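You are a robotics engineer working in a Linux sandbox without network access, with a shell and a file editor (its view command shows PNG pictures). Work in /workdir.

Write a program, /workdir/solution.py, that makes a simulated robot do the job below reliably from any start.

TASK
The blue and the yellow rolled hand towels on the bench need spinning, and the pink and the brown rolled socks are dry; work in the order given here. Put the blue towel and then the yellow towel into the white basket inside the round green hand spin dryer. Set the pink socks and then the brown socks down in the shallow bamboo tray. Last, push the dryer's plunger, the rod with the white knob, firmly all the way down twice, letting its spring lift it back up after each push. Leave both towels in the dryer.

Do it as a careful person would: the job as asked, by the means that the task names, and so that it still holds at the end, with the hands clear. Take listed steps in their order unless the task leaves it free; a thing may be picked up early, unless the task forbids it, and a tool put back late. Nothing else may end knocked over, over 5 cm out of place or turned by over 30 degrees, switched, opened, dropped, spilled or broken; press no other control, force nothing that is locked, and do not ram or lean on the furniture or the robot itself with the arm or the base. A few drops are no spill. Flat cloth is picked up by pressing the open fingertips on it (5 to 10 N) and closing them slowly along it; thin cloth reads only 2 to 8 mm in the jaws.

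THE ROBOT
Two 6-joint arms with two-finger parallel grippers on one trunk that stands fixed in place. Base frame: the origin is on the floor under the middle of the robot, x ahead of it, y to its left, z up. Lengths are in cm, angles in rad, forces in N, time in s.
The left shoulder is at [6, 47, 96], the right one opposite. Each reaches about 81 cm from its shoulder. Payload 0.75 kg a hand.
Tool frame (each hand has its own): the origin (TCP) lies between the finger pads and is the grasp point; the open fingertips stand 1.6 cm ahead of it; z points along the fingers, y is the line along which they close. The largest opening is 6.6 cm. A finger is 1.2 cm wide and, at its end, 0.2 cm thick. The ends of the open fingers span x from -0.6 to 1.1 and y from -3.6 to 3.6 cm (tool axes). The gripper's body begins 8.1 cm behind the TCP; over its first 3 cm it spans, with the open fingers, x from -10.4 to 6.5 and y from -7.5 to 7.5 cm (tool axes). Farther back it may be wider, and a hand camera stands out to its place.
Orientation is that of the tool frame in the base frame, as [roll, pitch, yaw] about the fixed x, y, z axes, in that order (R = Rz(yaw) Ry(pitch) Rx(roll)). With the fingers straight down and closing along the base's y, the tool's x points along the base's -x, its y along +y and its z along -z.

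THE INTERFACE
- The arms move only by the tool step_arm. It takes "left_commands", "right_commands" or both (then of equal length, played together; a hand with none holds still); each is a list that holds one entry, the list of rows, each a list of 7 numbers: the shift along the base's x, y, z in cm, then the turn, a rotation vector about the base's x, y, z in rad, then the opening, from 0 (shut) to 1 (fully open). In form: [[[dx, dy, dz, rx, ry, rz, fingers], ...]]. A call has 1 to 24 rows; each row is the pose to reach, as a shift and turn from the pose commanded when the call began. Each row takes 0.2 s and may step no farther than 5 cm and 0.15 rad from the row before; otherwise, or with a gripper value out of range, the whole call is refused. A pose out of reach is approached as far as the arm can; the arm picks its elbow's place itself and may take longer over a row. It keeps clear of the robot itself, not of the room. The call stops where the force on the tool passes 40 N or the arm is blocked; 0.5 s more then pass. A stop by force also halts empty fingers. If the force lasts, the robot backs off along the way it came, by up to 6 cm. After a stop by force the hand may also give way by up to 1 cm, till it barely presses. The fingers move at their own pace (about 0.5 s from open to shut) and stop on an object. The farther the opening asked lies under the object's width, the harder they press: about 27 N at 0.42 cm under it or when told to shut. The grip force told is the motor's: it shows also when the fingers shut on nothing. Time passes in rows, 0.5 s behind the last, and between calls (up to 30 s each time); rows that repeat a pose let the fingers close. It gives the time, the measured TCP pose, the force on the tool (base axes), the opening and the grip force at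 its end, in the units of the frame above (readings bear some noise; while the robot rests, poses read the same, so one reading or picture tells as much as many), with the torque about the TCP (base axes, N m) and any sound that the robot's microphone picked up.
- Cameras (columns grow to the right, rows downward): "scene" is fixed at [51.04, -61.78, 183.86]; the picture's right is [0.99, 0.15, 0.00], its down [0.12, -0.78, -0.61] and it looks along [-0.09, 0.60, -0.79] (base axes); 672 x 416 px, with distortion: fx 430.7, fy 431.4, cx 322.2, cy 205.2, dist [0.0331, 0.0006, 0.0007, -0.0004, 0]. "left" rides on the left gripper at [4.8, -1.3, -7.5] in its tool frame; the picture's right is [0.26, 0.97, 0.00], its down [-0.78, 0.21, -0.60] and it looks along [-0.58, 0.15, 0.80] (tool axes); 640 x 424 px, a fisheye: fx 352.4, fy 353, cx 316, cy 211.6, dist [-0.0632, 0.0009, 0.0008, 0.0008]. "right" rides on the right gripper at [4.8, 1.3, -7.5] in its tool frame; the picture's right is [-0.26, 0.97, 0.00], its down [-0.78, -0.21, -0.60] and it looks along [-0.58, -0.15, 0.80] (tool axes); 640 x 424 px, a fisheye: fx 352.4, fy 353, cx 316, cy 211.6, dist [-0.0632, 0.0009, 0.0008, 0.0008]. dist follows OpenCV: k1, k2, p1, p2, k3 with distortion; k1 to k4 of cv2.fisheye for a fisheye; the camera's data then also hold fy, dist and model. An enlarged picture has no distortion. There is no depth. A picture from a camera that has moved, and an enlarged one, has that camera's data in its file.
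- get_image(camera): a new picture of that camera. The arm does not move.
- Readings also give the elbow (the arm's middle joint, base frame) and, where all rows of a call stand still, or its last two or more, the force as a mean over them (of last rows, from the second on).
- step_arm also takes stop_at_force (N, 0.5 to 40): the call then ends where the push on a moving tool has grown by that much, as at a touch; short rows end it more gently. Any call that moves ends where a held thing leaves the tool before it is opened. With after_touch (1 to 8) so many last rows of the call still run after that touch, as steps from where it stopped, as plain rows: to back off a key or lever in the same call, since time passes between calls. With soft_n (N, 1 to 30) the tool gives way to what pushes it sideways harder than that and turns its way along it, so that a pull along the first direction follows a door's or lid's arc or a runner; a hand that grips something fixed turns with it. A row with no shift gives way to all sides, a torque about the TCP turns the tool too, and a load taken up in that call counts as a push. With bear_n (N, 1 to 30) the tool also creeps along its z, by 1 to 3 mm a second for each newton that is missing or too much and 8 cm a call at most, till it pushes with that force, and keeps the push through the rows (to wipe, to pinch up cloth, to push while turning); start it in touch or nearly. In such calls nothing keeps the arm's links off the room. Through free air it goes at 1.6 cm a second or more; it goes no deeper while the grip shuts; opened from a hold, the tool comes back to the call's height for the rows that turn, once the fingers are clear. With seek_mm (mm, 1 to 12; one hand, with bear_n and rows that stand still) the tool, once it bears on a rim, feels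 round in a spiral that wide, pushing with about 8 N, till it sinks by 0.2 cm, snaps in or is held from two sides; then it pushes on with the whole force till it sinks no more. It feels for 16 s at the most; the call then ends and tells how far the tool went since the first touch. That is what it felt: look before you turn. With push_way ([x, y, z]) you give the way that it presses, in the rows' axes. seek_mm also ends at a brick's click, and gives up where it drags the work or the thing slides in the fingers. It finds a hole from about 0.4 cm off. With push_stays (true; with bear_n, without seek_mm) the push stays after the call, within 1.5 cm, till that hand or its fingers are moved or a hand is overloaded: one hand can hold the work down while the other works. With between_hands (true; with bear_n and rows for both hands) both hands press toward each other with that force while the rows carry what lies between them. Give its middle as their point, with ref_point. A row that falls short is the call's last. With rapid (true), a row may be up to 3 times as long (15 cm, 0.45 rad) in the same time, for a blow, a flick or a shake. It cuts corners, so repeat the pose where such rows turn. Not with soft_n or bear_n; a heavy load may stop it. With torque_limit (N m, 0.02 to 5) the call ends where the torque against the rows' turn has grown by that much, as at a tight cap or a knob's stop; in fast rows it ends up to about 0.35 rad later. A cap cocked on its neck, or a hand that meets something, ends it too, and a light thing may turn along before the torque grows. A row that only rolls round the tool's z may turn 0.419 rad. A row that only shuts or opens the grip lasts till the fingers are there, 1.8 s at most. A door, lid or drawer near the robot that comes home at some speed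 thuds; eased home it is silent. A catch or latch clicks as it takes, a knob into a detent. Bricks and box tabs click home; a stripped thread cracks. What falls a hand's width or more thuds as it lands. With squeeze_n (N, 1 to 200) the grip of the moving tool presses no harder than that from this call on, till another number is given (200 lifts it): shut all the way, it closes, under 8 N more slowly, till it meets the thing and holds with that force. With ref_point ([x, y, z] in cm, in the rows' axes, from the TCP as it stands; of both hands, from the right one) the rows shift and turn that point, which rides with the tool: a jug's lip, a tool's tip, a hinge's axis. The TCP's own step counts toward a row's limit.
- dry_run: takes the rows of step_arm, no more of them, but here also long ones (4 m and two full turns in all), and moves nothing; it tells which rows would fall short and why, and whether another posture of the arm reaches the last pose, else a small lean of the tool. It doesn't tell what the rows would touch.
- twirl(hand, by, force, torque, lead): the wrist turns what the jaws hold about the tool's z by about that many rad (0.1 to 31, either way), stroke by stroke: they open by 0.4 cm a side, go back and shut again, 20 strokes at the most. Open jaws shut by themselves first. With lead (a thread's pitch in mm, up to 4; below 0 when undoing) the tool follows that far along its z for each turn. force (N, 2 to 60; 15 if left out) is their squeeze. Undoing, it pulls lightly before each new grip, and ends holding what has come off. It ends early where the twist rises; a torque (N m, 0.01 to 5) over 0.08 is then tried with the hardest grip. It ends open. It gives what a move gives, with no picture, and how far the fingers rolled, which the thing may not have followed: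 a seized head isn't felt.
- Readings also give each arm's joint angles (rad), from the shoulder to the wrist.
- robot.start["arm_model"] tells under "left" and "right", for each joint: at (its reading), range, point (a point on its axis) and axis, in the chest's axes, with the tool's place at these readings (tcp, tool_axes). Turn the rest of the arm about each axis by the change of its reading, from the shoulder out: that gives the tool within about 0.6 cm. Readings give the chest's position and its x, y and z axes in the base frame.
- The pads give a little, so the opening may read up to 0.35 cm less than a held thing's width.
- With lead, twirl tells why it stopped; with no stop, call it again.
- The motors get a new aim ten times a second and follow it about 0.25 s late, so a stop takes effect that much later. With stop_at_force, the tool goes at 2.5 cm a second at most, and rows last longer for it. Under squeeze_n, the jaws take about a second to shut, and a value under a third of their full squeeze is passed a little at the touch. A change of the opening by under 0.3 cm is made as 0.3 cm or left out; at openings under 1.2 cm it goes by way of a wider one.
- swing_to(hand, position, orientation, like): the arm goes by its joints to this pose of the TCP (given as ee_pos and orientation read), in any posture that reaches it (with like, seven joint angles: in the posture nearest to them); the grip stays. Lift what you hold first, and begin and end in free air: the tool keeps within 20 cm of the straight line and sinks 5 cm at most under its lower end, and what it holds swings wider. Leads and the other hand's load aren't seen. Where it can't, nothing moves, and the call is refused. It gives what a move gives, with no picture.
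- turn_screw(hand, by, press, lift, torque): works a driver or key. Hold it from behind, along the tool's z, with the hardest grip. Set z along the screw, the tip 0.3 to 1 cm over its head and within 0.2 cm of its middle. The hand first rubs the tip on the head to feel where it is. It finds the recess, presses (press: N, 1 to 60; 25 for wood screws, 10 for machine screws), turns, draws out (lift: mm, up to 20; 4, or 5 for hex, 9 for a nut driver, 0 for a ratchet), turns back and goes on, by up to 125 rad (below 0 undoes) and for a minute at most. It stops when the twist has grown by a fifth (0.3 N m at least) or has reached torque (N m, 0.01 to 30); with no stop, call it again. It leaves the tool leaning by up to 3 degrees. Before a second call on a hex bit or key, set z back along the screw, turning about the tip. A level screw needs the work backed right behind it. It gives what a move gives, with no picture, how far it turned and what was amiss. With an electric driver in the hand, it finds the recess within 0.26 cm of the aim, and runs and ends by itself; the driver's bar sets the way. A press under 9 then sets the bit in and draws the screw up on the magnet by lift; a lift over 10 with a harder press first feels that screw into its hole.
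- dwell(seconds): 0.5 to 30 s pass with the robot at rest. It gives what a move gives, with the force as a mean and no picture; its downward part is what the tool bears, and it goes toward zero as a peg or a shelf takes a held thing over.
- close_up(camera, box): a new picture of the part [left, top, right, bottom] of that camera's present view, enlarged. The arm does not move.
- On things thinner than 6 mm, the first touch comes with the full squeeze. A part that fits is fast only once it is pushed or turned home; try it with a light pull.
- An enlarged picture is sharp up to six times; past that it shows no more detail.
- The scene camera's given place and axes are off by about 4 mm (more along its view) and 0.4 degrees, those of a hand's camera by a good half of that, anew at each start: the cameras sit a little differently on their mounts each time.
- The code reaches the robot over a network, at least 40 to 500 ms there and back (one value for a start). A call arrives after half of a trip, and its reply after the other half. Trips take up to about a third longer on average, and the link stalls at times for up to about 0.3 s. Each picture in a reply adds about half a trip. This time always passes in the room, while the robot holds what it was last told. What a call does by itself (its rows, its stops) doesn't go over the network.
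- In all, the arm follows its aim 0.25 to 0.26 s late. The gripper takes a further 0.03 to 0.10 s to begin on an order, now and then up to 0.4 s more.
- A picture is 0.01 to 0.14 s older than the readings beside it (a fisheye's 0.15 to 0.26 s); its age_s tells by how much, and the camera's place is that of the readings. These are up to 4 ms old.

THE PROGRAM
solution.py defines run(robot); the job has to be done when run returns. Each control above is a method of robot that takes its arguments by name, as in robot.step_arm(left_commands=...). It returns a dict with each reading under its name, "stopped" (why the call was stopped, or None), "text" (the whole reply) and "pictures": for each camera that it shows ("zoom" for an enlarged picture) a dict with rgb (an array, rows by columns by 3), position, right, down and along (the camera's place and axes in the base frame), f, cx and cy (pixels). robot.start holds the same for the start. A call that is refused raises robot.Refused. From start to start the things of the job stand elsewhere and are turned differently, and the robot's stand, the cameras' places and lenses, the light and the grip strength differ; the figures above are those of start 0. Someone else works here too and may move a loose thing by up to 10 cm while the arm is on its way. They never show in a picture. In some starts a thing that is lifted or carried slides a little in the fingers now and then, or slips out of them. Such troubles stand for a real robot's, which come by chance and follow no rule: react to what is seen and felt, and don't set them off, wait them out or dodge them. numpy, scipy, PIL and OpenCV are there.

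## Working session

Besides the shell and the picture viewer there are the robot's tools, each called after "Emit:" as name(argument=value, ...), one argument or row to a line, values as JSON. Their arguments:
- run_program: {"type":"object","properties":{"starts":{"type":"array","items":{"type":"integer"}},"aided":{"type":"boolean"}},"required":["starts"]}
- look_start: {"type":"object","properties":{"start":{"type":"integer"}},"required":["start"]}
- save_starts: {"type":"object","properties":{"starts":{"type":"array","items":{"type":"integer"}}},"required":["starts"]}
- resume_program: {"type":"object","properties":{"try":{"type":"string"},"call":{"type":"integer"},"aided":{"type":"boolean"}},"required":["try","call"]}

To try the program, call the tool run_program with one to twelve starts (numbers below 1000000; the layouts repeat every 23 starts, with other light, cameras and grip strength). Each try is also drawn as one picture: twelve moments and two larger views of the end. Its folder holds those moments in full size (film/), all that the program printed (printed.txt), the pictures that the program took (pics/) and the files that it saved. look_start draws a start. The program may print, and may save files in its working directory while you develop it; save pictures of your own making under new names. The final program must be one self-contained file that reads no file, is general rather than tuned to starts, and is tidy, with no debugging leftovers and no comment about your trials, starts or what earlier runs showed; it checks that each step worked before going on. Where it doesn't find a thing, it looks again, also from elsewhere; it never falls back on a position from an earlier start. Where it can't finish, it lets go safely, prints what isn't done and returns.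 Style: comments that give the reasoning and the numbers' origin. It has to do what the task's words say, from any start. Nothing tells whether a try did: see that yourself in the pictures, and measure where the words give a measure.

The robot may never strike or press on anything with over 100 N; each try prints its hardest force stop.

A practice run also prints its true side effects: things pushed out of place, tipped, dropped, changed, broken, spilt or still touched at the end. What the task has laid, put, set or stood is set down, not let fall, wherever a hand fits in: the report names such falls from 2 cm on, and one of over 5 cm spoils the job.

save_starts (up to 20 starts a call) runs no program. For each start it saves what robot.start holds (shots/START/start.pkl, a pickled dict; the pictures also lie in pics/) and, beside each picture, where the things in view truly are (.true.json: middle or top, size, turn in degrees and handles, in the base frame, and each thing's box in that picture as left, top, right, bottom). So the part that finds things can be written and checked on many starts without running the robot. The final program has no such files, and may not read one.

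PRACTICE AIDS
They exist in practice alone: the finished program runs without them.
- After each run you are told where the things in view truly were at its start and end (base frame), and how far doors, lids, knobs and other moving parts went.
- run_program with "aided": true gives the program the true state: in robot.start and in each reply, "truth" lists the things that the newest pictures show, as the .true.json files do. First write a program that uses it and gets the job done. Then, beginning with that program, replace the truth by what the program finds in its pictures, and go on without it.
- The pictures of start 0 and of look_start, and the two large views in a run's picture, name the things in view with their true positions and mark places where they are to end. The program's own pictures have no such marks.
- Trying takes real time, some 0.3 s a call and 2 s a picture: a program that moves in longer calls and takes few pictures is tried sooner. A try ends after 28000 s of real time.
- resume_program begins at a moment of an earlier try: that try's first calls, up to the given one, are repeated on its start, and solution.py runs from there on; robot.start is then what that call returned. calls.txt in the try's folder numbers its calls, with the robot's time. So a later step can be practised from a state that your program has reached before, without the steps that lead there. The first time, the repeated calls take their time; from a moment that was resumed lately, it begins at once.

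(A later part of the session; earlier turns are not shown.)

View /workdir/dev/m0.png

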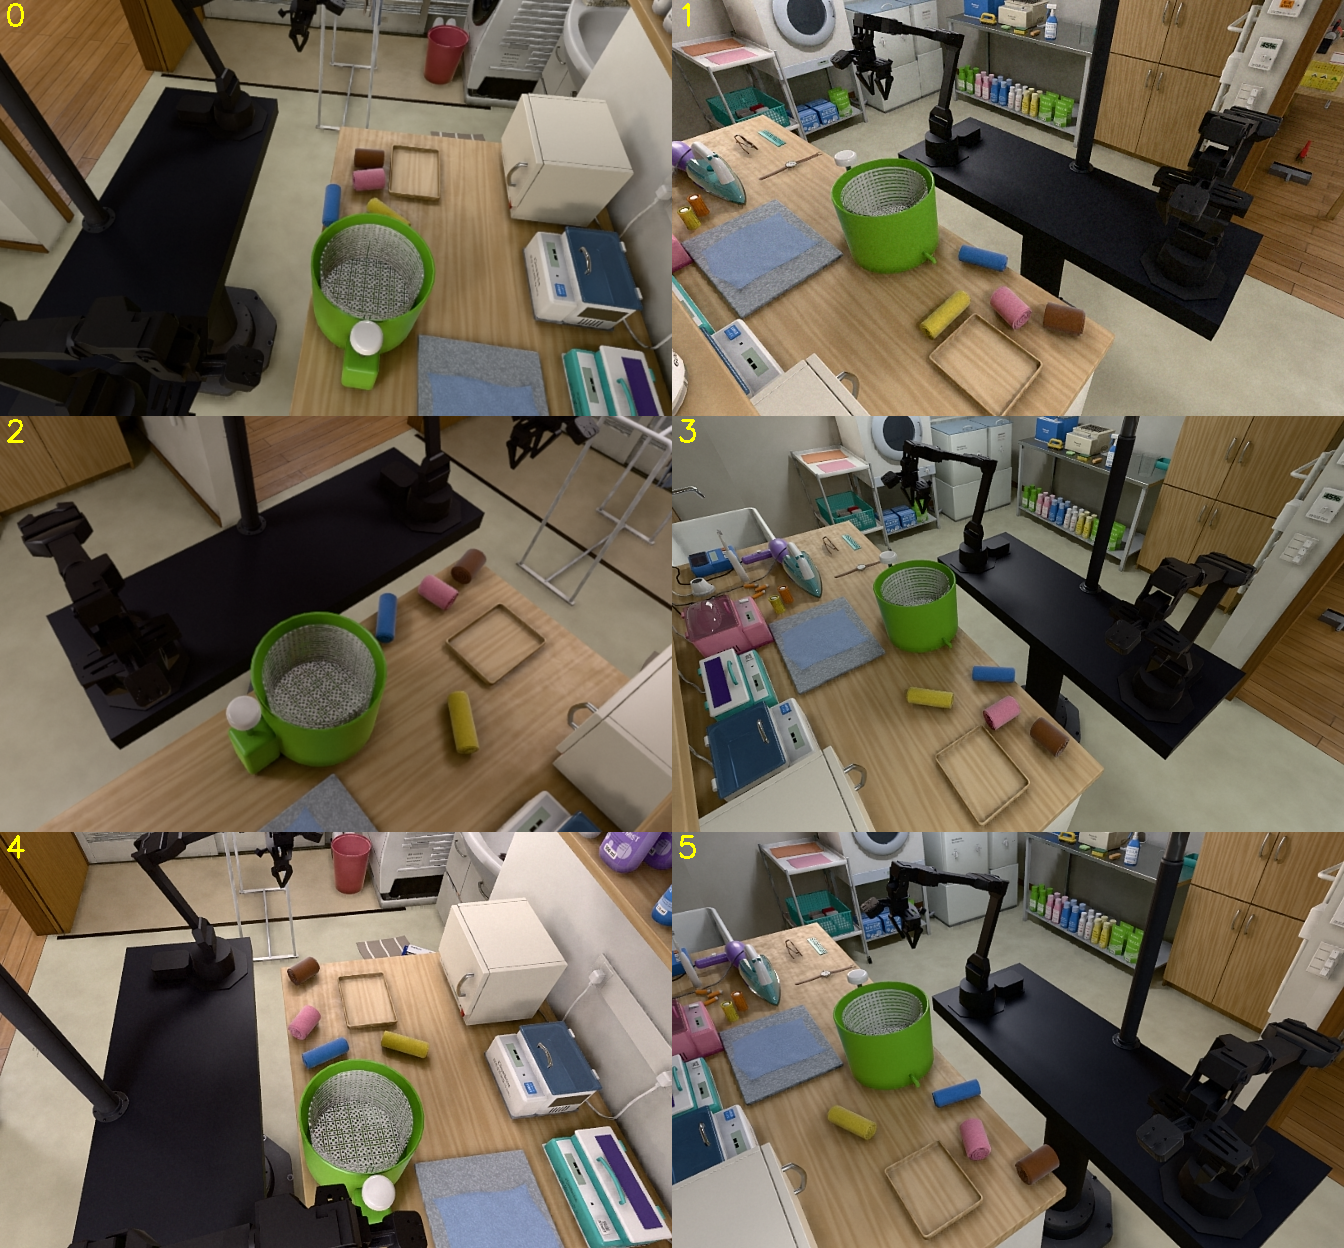

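View /workdir/dev/m1.png

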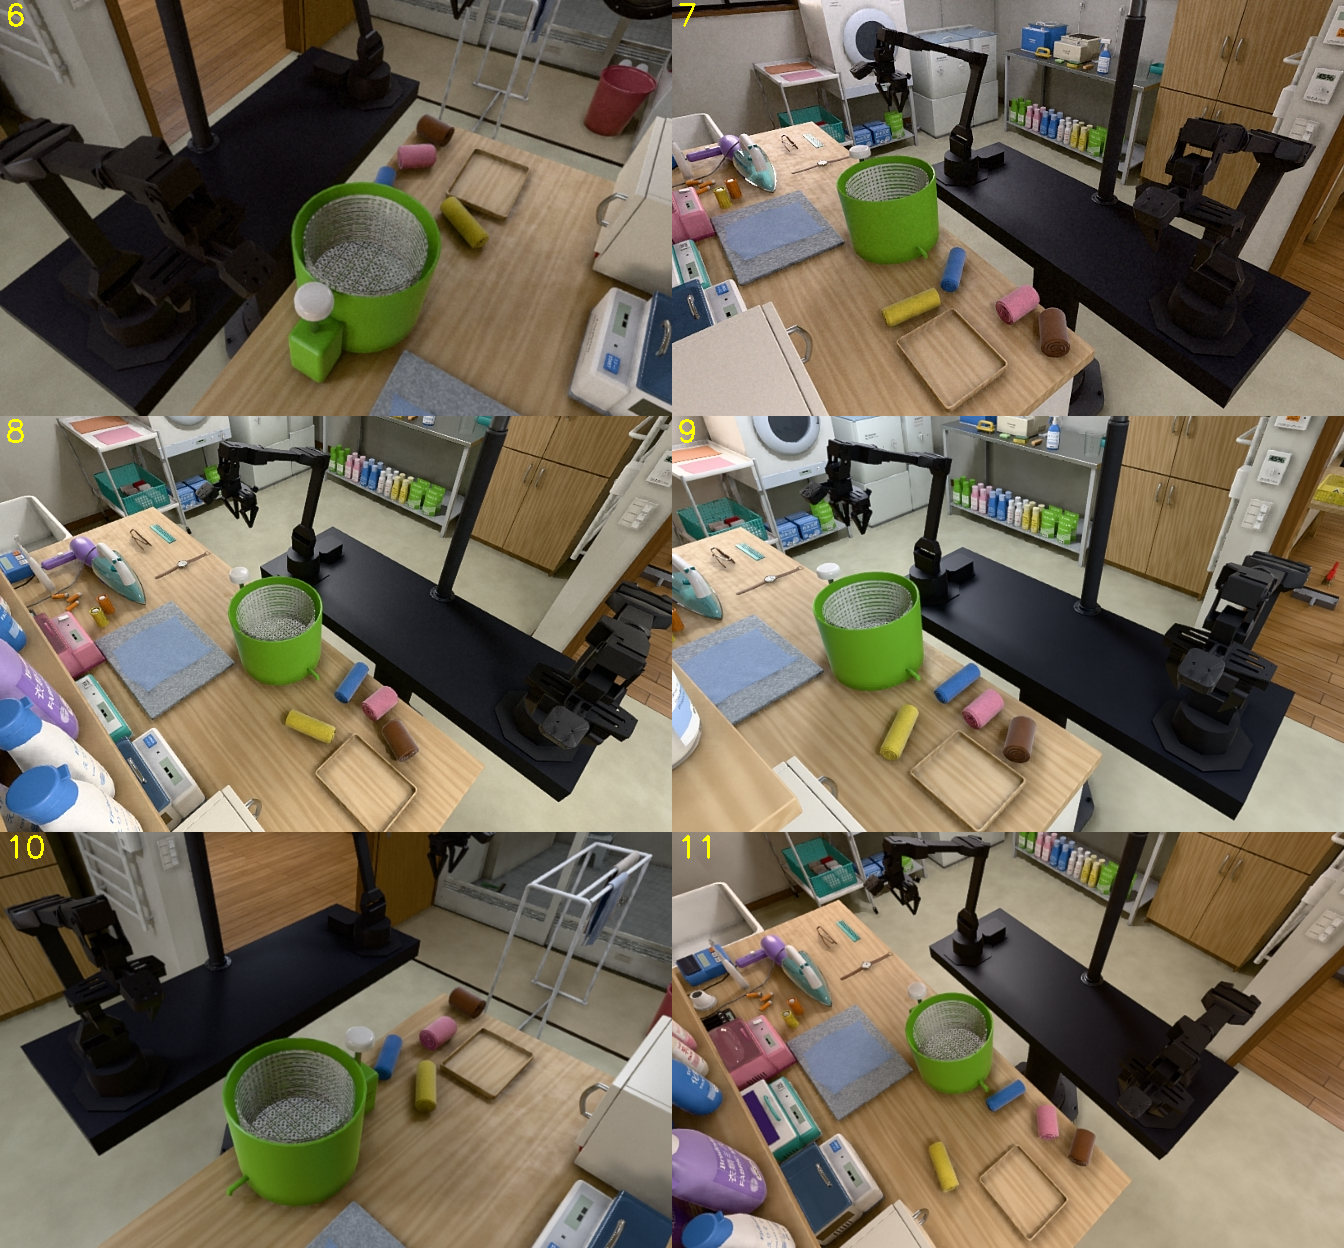

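View /workdir/dev/m2.png

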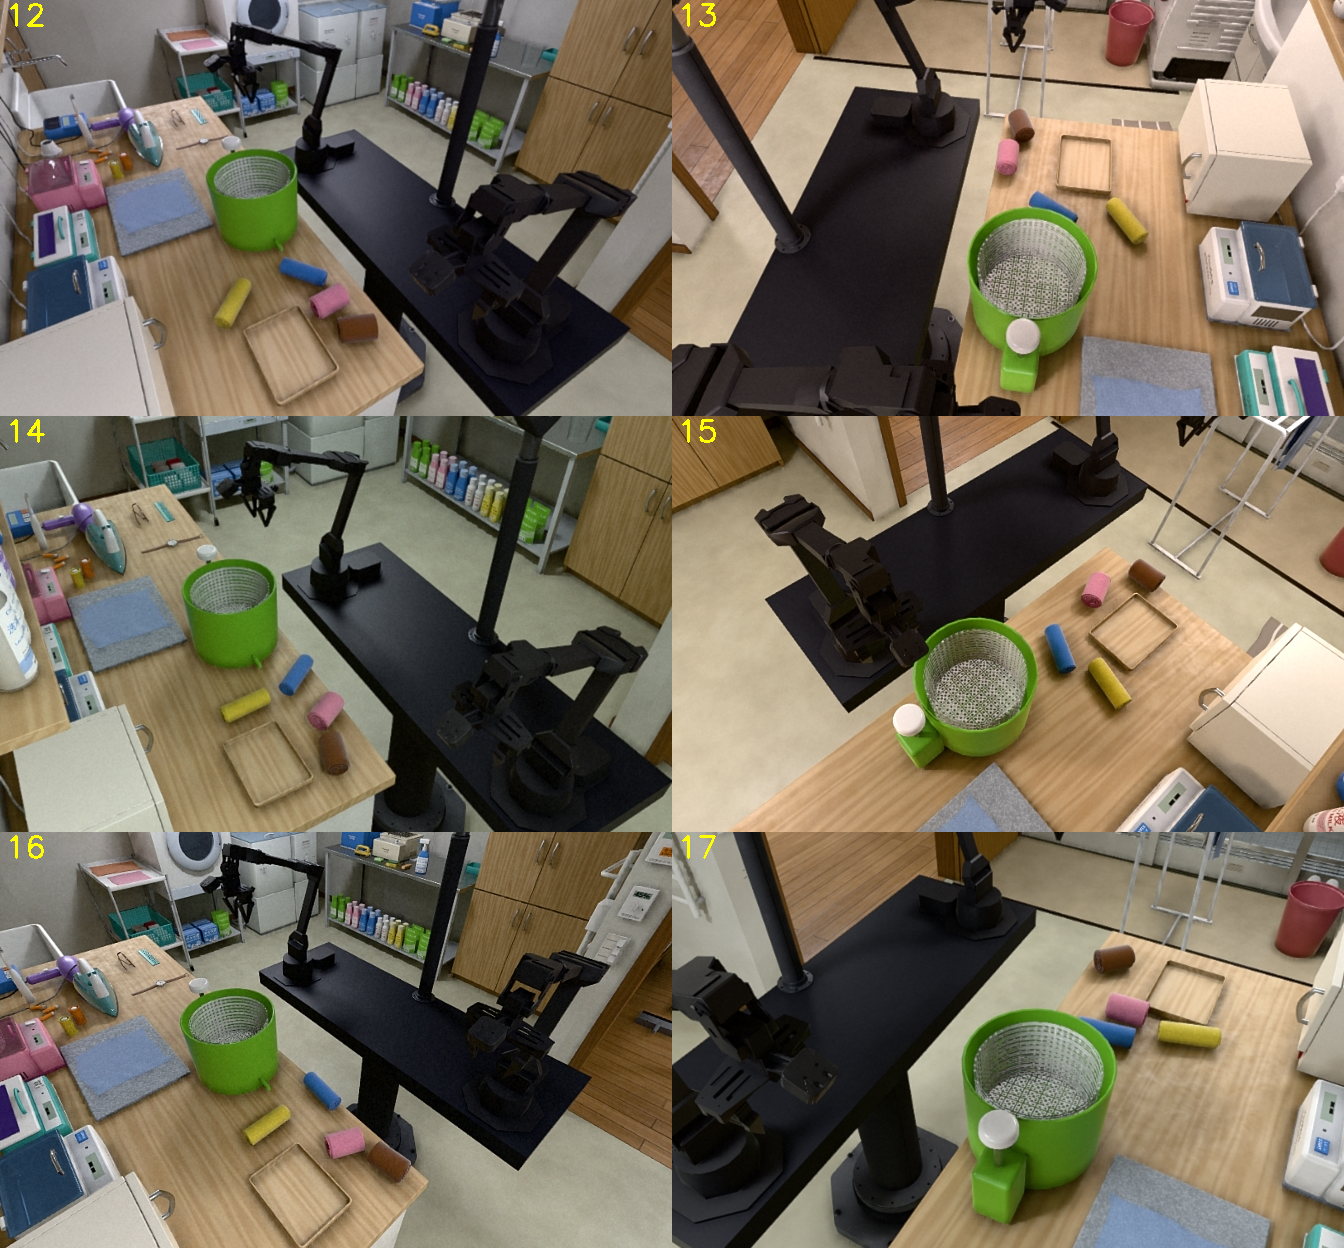

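View /workdir/dev/m3.png

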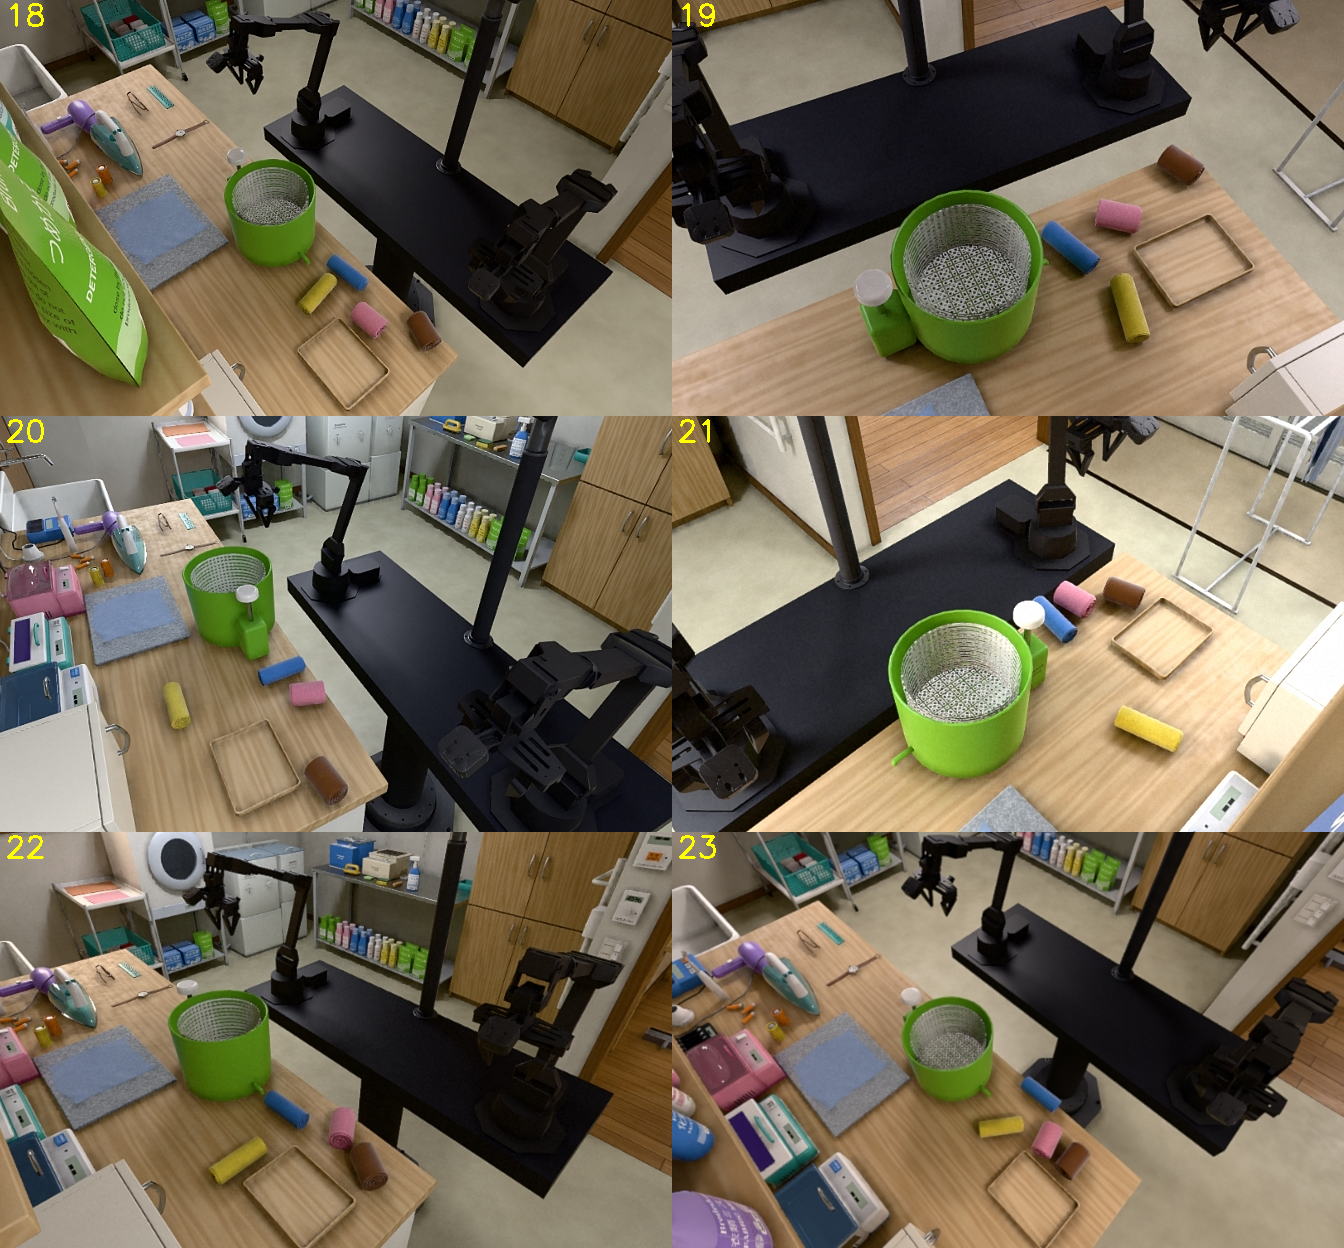

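```bash
cd /workdir; cat > solution.py <<'E'
import numpy as np, pickle, time
from scipy.spatial.transform import Rotation as Rot
def proj(p,X):
    d=np.asarray(X,float)-p['position']; z=d@p['along']
    return np.array([p['cx']+p['f']*(d@p['right'])/z,p['cy']+p['f']*(d@p['down'])/z])
def run(robot):
    s=robot.start; sc=s['pictures']['scene']
    print(s['truth'])
    def zoom(X,h):
        u,v=proj(sc,X); r=robot.close_up(camera='scene',box=[int(max(0,u-h)),int(max(0,v-h)),int(min(672,u+h)),int(min(416,v+h))])
        print({k:(v if k!='rgb' else v.shape) for k,v in r['pictures']['zoom'].items()}); print(r.keys()); print(r['text'])
    zoom([45.5,-20,100],110)
    zoom([45.5,-31.5,102],45)
    zoom([50,20,87],120)
    for k,(pos,ori) in enumerate([([45,-52,100],[np.pi,0,np.pi]),([45,-52,100],[np.pi,0,np.pi/2]),([45,-52,100],[np.pi,0,-np.pi/2])]):
        r=robot.swing_to(hand='right',position=pos,orientation=ori)
        print(r['text']); 
        robot.get_image(camera='right')
    r=robot.step_arm(right_commands=[[[0,0,3*i,0,0,0,1] for i in range(1,6)]])
    print(r.keys(), r['pictures'].keys()); print(r['text'])
    r=robot.dry_run(right_commands=[[[10*i,0,0,0,0,0,1] for i in range(1,6)]])
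    print(r)
    for k,(pos,ori) in enumerate([([48,30,105],[np.pi,0,np.pi]),([48,30,105],[np.pi,0,np.pi/2])]):
        r=robot.swing_to(hand='left',position=pos,orientation=ori)
        print(r['text']); 
        zoom(np.array(pos)+[0,0,8],100)
        robot.get_image(camera='left')
E
```

```text
(no output)
```

Emit:
run_program(
  starts=[19],
  aided=true,
)

```text
start 19: the program ran to its end; ended at 14 s after 17 calls; force stops 0; side effects: none; picture: runs/003_start19/film.png
truly, at the start (base frame, cm): rolled hand towel middle [44.1, 8.2, 87.1], turned -71.0 degrees; hand spin dryer middle [45.5, -16.3, 95.0], turned -90.0 degrees; rolled hand towel middle [60.8, 11.8, 87.1], turned -108.0 degrees; rolled sock pair middle [42.4, 21.0, 87.7], turned 140.0 degrees; bamboo tray top [57.0, 30.0, 85.4], turned -90.0 degrees; rolled sock pair middle [36.9, 41.3, 87.7], turned 109.0 degrees; spinner plunger middle [45.5, -31.5, 105.5], slid to -0.0 (shut 0.0, open 7.0); hand spinner basket middle [45.5, -15.0, 94.7], turned to -0.0 degrees (shut 0.0, open 360.0); bamboo tray middle [57.0, 30.0, 85.9], turned -90.0 degrees; wristwatch middle [45.0, -75.0, 85.5], turned 0.0 degrees
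truly, at the end (base frame, cm): rolled hand towel middle [44.1, 8.2, 87.1], turned -71.0 degrees; hand spin dryer middle [45.5, -16.3, 95.0], turned -90.0 degrees; rolled hand towel middle [60.8, 11.8, 87.1], turned -108.0 degrees; rolled sock pair middle [42.4, 21.0, 87.7], turned 140.0 degrees; bamboo tray top [57.0, 30.0, 85.4], turned -90.0 degrees; rolled sock pair middle [36.9, 41.3, 87.7], turned 109.0 degrees; spinner plunger middle [45.5, -31.5, 105.5], slid to -0.0 (shut 0.0, open 7.0); bamboo tray middle [57.0, 30.0, 85.9], turned -90.0 degrees; hot towel cabinet door middle [83.0, 29.8, 99.3], turned to 0.0 degrees (shut 0.0, open 100.0); wristwatch middle [45.0, -75.0, 85.5], turned 0.0 degrees; hot towel cabinet switch middle [83.7, 20.0, 87.8], turned to -10.0 degrees (shut -10.0, open 10.0); iron heat dial middle [66.0, -79.5, 92.9], turned to 0.0 degrees (shut 0.0, open 270.0); handkerchief middle [72.4, -40.3, 86.3], its own corners [[60.4, -29.5, 86.5], [61.1, -51.1, 86.4], [83.2, -50.4, 86.3], [82.2, -29.0, 86.9]], 100% lying open; ironing pad middle [72.0, -40.0, 85.6], turned -90.0 degrees; hand spinner basket middle [45.5, -15.0, 94.7], turned to -0.0 degrees (shut 0.0, open 360.0); iron middle [66.0, -78.0, 92.6], turned -90.0 degrees
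truly, parts that move: spinner plunger slides from 0 (shut) to 70 (open) mm: -0 at the start, -0 to -0 on the way, -0 at the end; hand spinner basket turns from 0 (shut) to 360 (open) degrees: -0 at the start, -0 to -0 on the way, -0 at the end; iron heat dial turns from 0 (shut) to 270 (open) degrees: 0 at the start, 0 to 0 on the way, 0 at the end; hot towel cabinet door turns from 0 (shut) to 100 (open) degrees: 0 at the start, 0 to 0 on the way, 0 at the end; hot towel cabinet switch turns from -10 (shut) to 10 (open) degrees: -10 at the start, -10 to -10 on the way, -10 at the end
mboo tray', 'centre': [57.0, 30.0, 85.9], 'size': [20.0, 15.0, 1.8], 'yaw': -90.0, 'tilt': 0, 'foot_top_z': [85.0, 86.8]}, {'name': 'heated hair roller', 'centre': [76.0, -70.0, 88.1], 'size': [3.4, 3.4, 6.2], 'yaw': -90.0, 'tilt': 0, 'foot_top_z': [85.0, 91.2]}], 'pictures': {}}
t: 11.0
left_ee_pos: [47.72, 30.29, 104.48]
left_orientation: [3.131, -0.017, 3.14]
left_wrist_force: [-15.6, 6.3, -5.9]
left_wrist_torque: [0.19, 0.31, -0.05]
left_width: 6.6
left_grasp_force: 0.0
left_joint angles: [0.382, 0.332, 0.0, 1.171, -0.003, 1.66, 0.38]
left_elbow: [20.3, 41.21, 122.4]
right_ee_pos: [45.03, -51.84, 114.48]
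right_orientation: [3.131, -0.002, -1.571]
right_wrist_force: [-15.8, 1.6, -13.3]
right_wrist_torque: [0.03, -0.42, 0.03]
right_width: 6.6
right_grasp_force: 0.1
right_joint angles: [-0.122, 0.18, 0.0, 1.051, -0.003, 1.92, -1.695]
right_elbow: [17.2, -48.4, 124.39]
chest position: [0.01, -0.02, 96.0]
chest axes: [[1.0, -0.0001, 0.0], [0.0001, 1.0, 0.0], [0.0, 0.0, 1.0]]
{'position': array([ 90.18, -32.1 , 188.88]), 'right': array([0.4308, 0.9024, 0.    ]), 'down': array([ 0.7461, -0.3562, -0.5626]), 'along': array([-0.5077,  0.2424, -0.8267]), 'f': 1181.0, 'cx': -52.7, 'cy': 337.3, 'age_s': 0.103, 'rgb': (416, 672, 3)}
dict_keys(['stopped', 'text', '2.09 times; it has an f, cx and cy of its own', 'truth', 'pictures'])
2.09 times; it has an f, cx and cy of its own
t: 13.3
left_ee_pos: [47.93, 30.07, 104.48]
left_orientation: [-3.128, -0.007, 1.578]
left_wrist_force: [-17.5, 7.0, -8.2]
left_wrist_torque: [-0.12, -0.28, 0.03]
left_width: 6.6
left_grasp_force: 0.0
left_joint angles: [0.384, 0.339, 0.0, 1.161, -0.002, 1.658, -1.182]
left_elbow: [20.5, 41.11, 122.28]
right_ee_pos: [45.05, -51.83, 114.51]
right_orientation: [3.133, -0.002, -1.571]
right_wrist_force: [-13.8, 0.9, -11.0]
right_wrist_torque: [0.05, -0.38, 0.07]
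right_width: 6.6
right_grasp_force: 0.0
right_joint angles: [-0.122, 0.182, 0.0, 1.049, -0.003, 1.92, -1.695]
right_elbow: [17.2, -48.4, 124.39]
chest position: [0.01, -0.02, 96.0]
chest axes: [[1.0, 0.0, 0.0], [0.0, 1.0, 0.0], [0.0, 0.0, 1.0]]
{'position': array([ 90.18, -32.1 , 188.88]), 'right': array([0.4308, 0.9024, 0.    ]), 'down': array([ 0.7461, -0.3562, -0.5626]), 'along': array([-0.5077,  0.2424, -0.8267]), 'f': 1181.0, 'cx': -52.7, 'cy': 337.3, 'age_s': 0.102, 'rgb': (416, 672, 3)}
dict_keys(['stopped', 'text', '2.09 times; it has an f, cx and cy of its own', 'truth', 'pictures'])
2.09 times; it has an f, cx and cy of its own
```

```bash
cd /workdir; ls runs/003_start19 runs/003_start19/*/; cat runs/003_start19/calls.txt | cut -c1-200; grep -n "dry\|short\|reach" runs/003_start19/printed.txt | cut -c1-1500; head -1 runs/003_start19/printed.txt | tr '}' '\n' | cut -c1-200
```

```text
runs/003_start19:
calls.txt
film
film.png
pics
printed.txt
solution.py

runs/003_start19/film/:
00_0s.png
01_0s.png
02_7s.png
03_7s.png
04_7s.png
05_7s.png
06_13s.png
07_13s.png
08_13s.png
09_13s.png
10_14s.png
11_14s.png

runs/003_start19/pics/:
000_left.json
000_left.png
000_right.json
000_right.png
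000_scene.json
000_scene.png
001_zoom.json
001_zoom.png
002_zoom.json
002_zoom.png
003_zoom.json
003_zoom.png
005_right.json
005_right.png
007_right.json
007_right.png
010_right.json
010_right.png
014_zoom.json
014_zoom.png
015_left.json
015_left.png
018_zoom.json
018_zoom.png
019_left.json
019_left.png
1 0.1 s close_up
2 0.3 s close_up
3 0.4 s close_up
4 1.9 s swing_to
5 2.0 s get_image
6 4.0 s swing_to
7 4.2 s get_image
8 7.3 s swing_to
9 7.5 s get_image
10 9.3 s step_arm
11 9.4 s dry_run
12 11.0 s swing_to
13 11.1 s close_up
14 11.3 s get_image
15 13.3 s swing_to
16 13.4 s close_up
17 13.6 s get_image
1:[{'name': 'rolled hand towel', 'centre': [44.1, 8.2, 87.1], 'size': [4.2, 12.5, 4.1], 'yaw': -71.0, 'tilt': 0, 'foot_top_z': [85.0, 89.1]}, {'name': 'hand spin dryer', 'centre': [45.5, -16.3, 95.0], 'size': [37.4, 26.0, 20.0], 'yaw': -90.0, 'tilt': 0, 'foot_top_z': [85.0, 105.0]}, {'name': 'rolled hand towel', 'centre': [60.8, 11.8, 87.1], 'size': [4.2, 12.5, 4.1], 'yaw': -108.0, 'tilt': 0, 'foot_top_z': [85.0, 89.1]}, {'name': 'rolled sock pair', 'centre': [42.4, 21.0, 87.7], 'size': [5.5, 8.5, 5.4], 'yaw': 140.0, 'tilt': 0, 'foot_top_z': [85.0, 90.4]}, {'name': 'bamboo tray', 'top': [57.0, 30.0, 85.4], 'size': [18.0, 13.0], 'yaw': -90.0}, {'name': 'rolled sock pair', 'centre': [36.9, 41.3, 87.7], 'size': [5.5, 8.5, 5.4], 'yaw': 109.0, 'tilt': 0, 'foot_top_z': [85.0, 90.4]}, {'name': 'spinner plunger', 'centre': [45.5, -31.5, 105.5], 'handles': [[45.5, -31.5, 107.5]], 'moves': 'slides', 'axis': [0.0, 0.0, -1.0], 'now': -0.0, 'shut_open': [0.0, 7.0]}, {'name': 'hand spinner basket', 'centre': [45.5, -15.0, 94.7], 'moves': 'turns', 'axis': [0.0, 0.0, 1.0], 'pivot': [45.5, -15.0, 89.5], 'now': -0.0, 'shut_open': [0.0, 360.0]}, {'name': 'bamboo tray', 'centre': [57.0, 30.0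, 85.9], 'size': [20.0, 15.0, 1.8], 'yaw': -90.0, 'tilt': 0, 'foot_top_z': [85.0, 86.8]}, {'name': 'wristwatch', 'centre': [45.0, -75.0, 85.5], 'size': [23.5, 4.0, 1.0], 'yaw': 0.0, 'tilt': 1, 'foot_top_z': [84.9, 86.1]}]
89:{'stopped': None, 'text': 'right hand would fall short: row 1, 2, 3, 4, 5 (row 1: joint 5 at its end (1 is at the shoulder); short by 3.0 cm and 0.0 rad; no clear posture reaches the last pose from here)', 'right hand would fall short': 'row 1, 2, 3, 4, 5 (row 1: joint 5 at its end (1 is at the shoulder); short by 3.0 cm and 0.0 rad; no clear posture reaches the last pose from here)', 'truth': [{'name': 'rolled hand towel', 'centre': [44.1, 8.2, 87.1], 'size': [4.2, 12.5, 4.1], 'yaw': -71.0, 'tilt': 0, 'foot_top_z': [85.0, 89.1]}, {'name': 'hand spin dryer', 'centre': [45.5, -16.3, 95.0], 'size': [37.4, 26.0, 20.0], 'yaw': -90.0, 'tilt': 0, 'foot_top_z': [85.0, 105.0]}, {'name': 'rolled hand towel', 'centre': [60.8, 11.8, 87.1], 'size': [4.2, 12.5, 4.1], 'yaw': -108.0, 'tilt': 0, 'foot_top_z': [85.0, 89.1]}, {'name': 'rolled sock pair', 'centre': [42.4, 21.0, 87.7], 'size': [5.5, 8.5, 5.4], 'yaw': 140.0, 'tilt': 0, 'foot_top_z': [85.0, 90.4]}, {'name': 'bamboo tray', 'top': [57.0, 30.0, 85.4], 'size': [18.0, 13.0], 'yaw': -90.0}, {'name': 'rolled sock pair', 'centre': [36.9, 41.3, 87.7], 'size': [5.5, 8.5, 5.4], 'yaw': 109.0, 'tilt': 0, 'foot_top_z': [85.0, 90.4]}, {'name': 'spinner plunger', 'centre': [45.5, -31.5, 105.5], 'handles': [[45.5, -31.5, 107.5]], 'moves': 'slides', 'axis': [0.0, 0.0, -1.0], 'now': -0.0, 'shut_open': [0.0, 7.0]}, {'name': 'wristwatch', 'centre': [45.0, -75.0, 85.5], 'size': [23.5, 4.0, 1.0], 'yaw': 0.0, 'tilt': 1, 'foot_top_z': [84.9, 86.1]}, {'
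[{'name': 'rolled hand towel', 'centre': [44.1, 8.2, 87.1], 'size': [4.2, 12.5, 4.1], 'yaw': -71.0, 'tilt': 0, 'foot_top_z': [85.0, 89.1]
, {'name': 'hand spin dryer', 'centre': [45.5, -16.3, 95.0], 'size': [37.4, 26.0, 20.0], 'yaw': -90.0, 'tilt': 0, 'foot_top_z': [85.0, 105.0]
, {'name': 'rolled hand towel', 'centre': [60.8, 11.8, 87.1], 'size': [4.2, 12.5, 4.1], 'yaw': -108.0, 'tilt': 0, 'foot_top_z': [85.0, 89.1]
, {'name': 'rolled sock pair', 'centre': [42.4, 21.0, 87.7], 'size': [5.5, 8.5, 5.4], 'yaw': 140.0, 'tilt': 0, 'foot_top_z': [85.0, 90.4]
, {'name': 'bamboo tray', 'top': [57.0, 30.0, 85.4], 'size': [18.0, 13.0], 'yaw': -90.0
, {'name': 'rolled sock pair', 'centre': [36.9, 41.3, 87.7], 'size': [5.5, 8.5, 5.4], 'yaw': 109.0, 'tilt': 0, 'foot_top_z': [85.0, 90.4]
, {'name': 'spinner plunger', 'centre': [45.5, -31.5, 105.5], 'handles': [[45.5, -31.5, 107.5]], 'moves': 'slides', 'axis': [0.0, 0.0, -1.0], 'now': -0.0, 'shut_open': [0.0, 7.0]
, {'name': 'hand spinner basket', 'centre': [45.5, -15.0, 94.7], 'moves': 'turns', 'axis': [0.0, 0.0, 1.0], 'pivot': [45.5, -15.0, 89.5], 'now': -0.0, 'shut_open': [0.0, 360.0]
, {'name': 'bamboo tray', 'centre': [57.0, 30.0, 85.9], 'size': [20.0, 15.0, 1.8], 'yaw': -90.0, 'tilt': 0, 'foot_top_z': [85.0, 86.8]
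, {'name': 'wristwatch', 'centre': [45.0, -75.0, 85.5], 'size': [23.5, 4.0, 1.0], 'yaw': 0.0, 'tilt': 1, 'foot_top_z': [84.9, 86.1]
]
```

View /workdir/runs/003_start19/film.png

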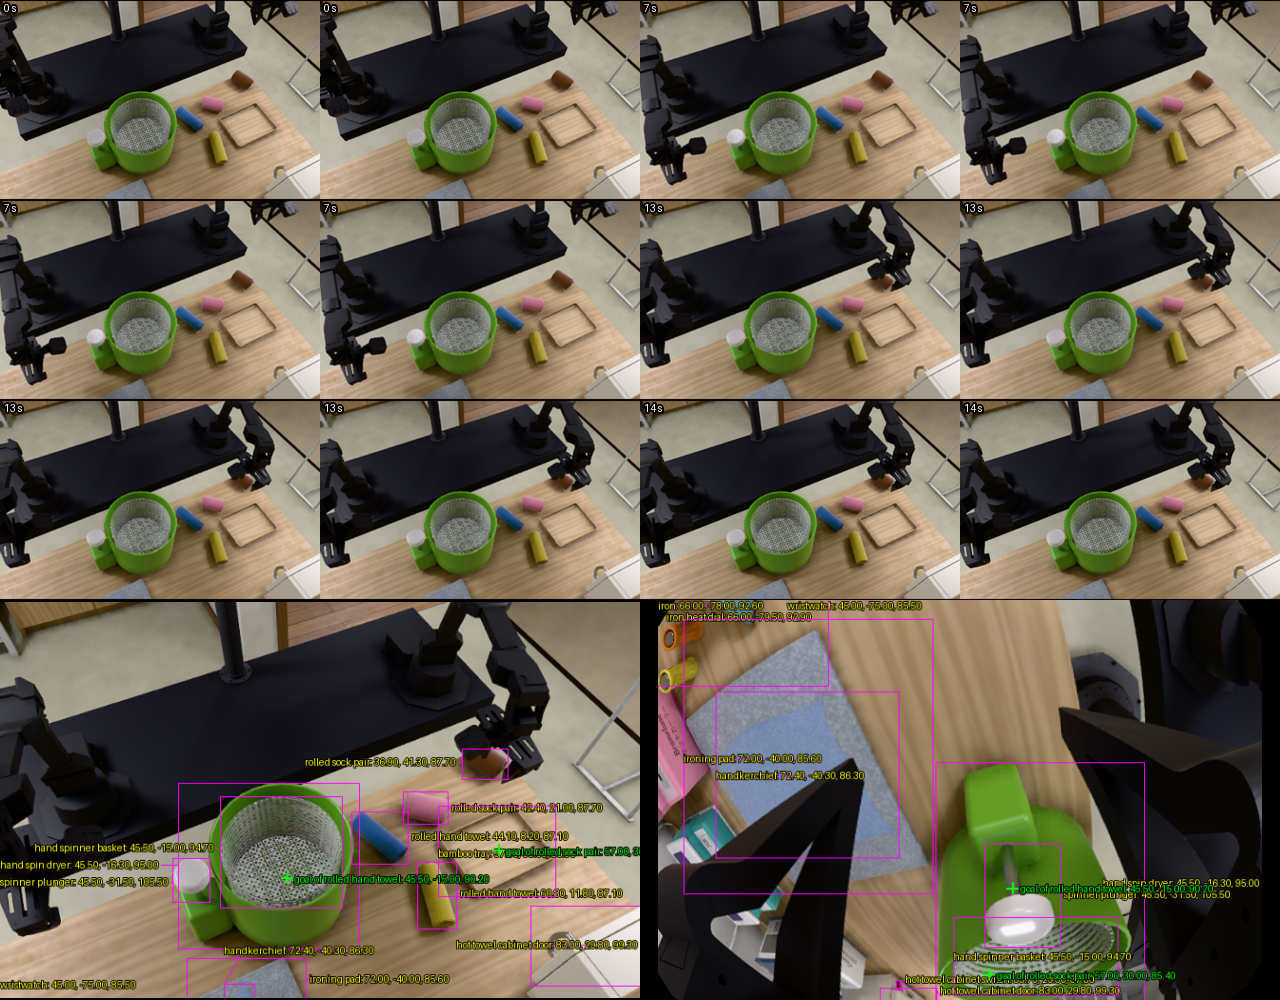

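```bash
cd /workdir; cat > dev/m.py <<'E'
import sys,cv2,numpy as np,os
# usage: m.py out cols width files...
out,cols,w=sys.argv[1],int(sys.argv[2]),int(sys.argv[3]); ims=[]
for f in sys.argv[4:]:
    im=cv2.imread(f); h=int(w*424/640); s=min(w/im.shape[1],h/im.shape[0])
    im=cv2.resize(im,None,fx=s,fy=s,interpolation=cv2.INTER_AREA)
    g=float(os.environ.get('G',1)); im=(255*(im/255.)**g).astype(np.uint8)
    c=np.zeros((h,w,3),np.uint8); c[:im.shape[0],:im.shape[1]]=im[:h,:w]
    cv2.putText(c,os.path.basename(f)[:-4],(3,14),0,.5,(0,255,255),1); ims.append(c)
while len(ims)%cols: ims.append(np.zeros_like(ims[0]))
cv2.imwrite(out,np.vstack([np.hstack(ims[i:i+cols]) for i in range(0,len(ims),cols)]))
E
P=runs/003_start19/pics; G=0.6 python3 dev/m.py dev/a.png 2 672 $P/001_zoom.png $P/002_zoom.png $P/003_zoom.png $P/014_zoom.png $P/018_zoom.png $P/019_left.png
```

```text
(no output)
```

View /workdir/dev/a.png

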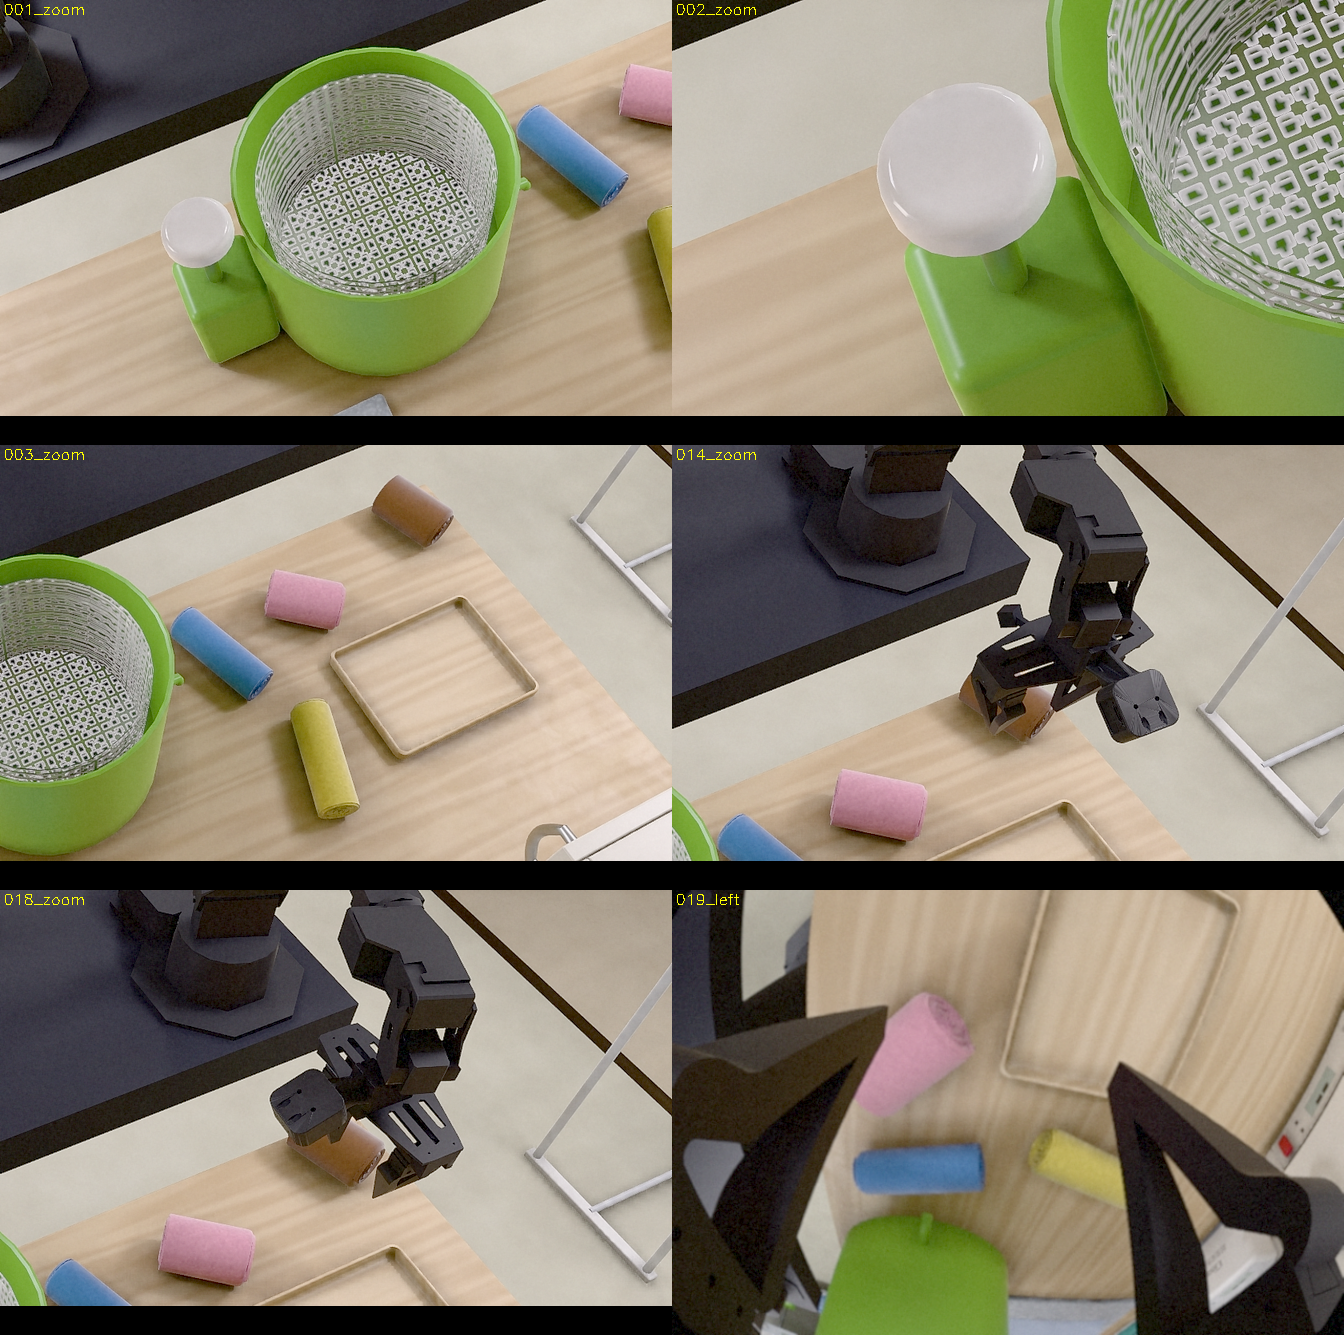

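```bash
cd /workdir
cat > dev/ov1.py <<'E'
import json,cv2,numpy as np
from scipy.optimize import least_squares
P='runs/003_start19/pics/'
def load(n):
    p={k:(np.array(v) if isinstance(v,list) else v) for k,v in json.load(open(P+n+'.json')).items()}; p['rgb']=cv2.imread(P+n+'.png'); return p
def proj(p,X):
    d=np.asarray(X,float)-p['position']; z=d@p['along']
    return np.stack([p['cx']+p['f']*(d@p['right'])/z,p['cy']+p['f']*(d@p['down'])/z],-1)
def circ(c,r,z):
    a=np.linspace(0,2*np.pi,90); return np.stack([c[0]+r*np.cos(a),c[1]+r*np.sin(a),z+0*a],1)
outs=[]
for n in ['001_zoom','002_zoom']:
    p=load(n); im=cv2.resize(p['rgb'],None,fx=2,fy=2,interpolation=cv2.INTER_CUBIC)
    off=np.array([0.,0.]) 
    import sys
    off=np.array([float(sys.argv[1]),float(sys.argv[2])])
    c=np.array([45.5,-15])+off; k=np.array([45.5,-31.5])+off
    for C,col in [(circ(c,13,105),(0,0,255)),(circ(c,12.5,85),(0,0,255)),(circ(c,11,101.5),(255,0,0)),(circ(c,11,90.2),(255,0,255)),(circ(k,3,108.5),(0,0,255)),(circ(k,3,106.5),(255,0,0))]:
        for u in proj(p,C): cv2.circle(im,tuple(np.round((u+.5)*2-.5).astype(int)),1,col,-1)
    for z in (85,98.5):
        B=np.array([[k[0]+a,k[1]+b,z] for a,b in [(-3.5,-3.5),(3.5,-3.5),(3.5,3.5),(-3.5,3.5)]])
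        cv2.polylines(im,[np.round(proj(p,B)*2).astype(np.int32)],True,(0,255,255))
    outs.append(im[:,300:1100])
cv2.imwrite('dev/a.png',np.hstack(outs))
E
python3 dev/ov1.py 0 0
```

```text
(no output)
```

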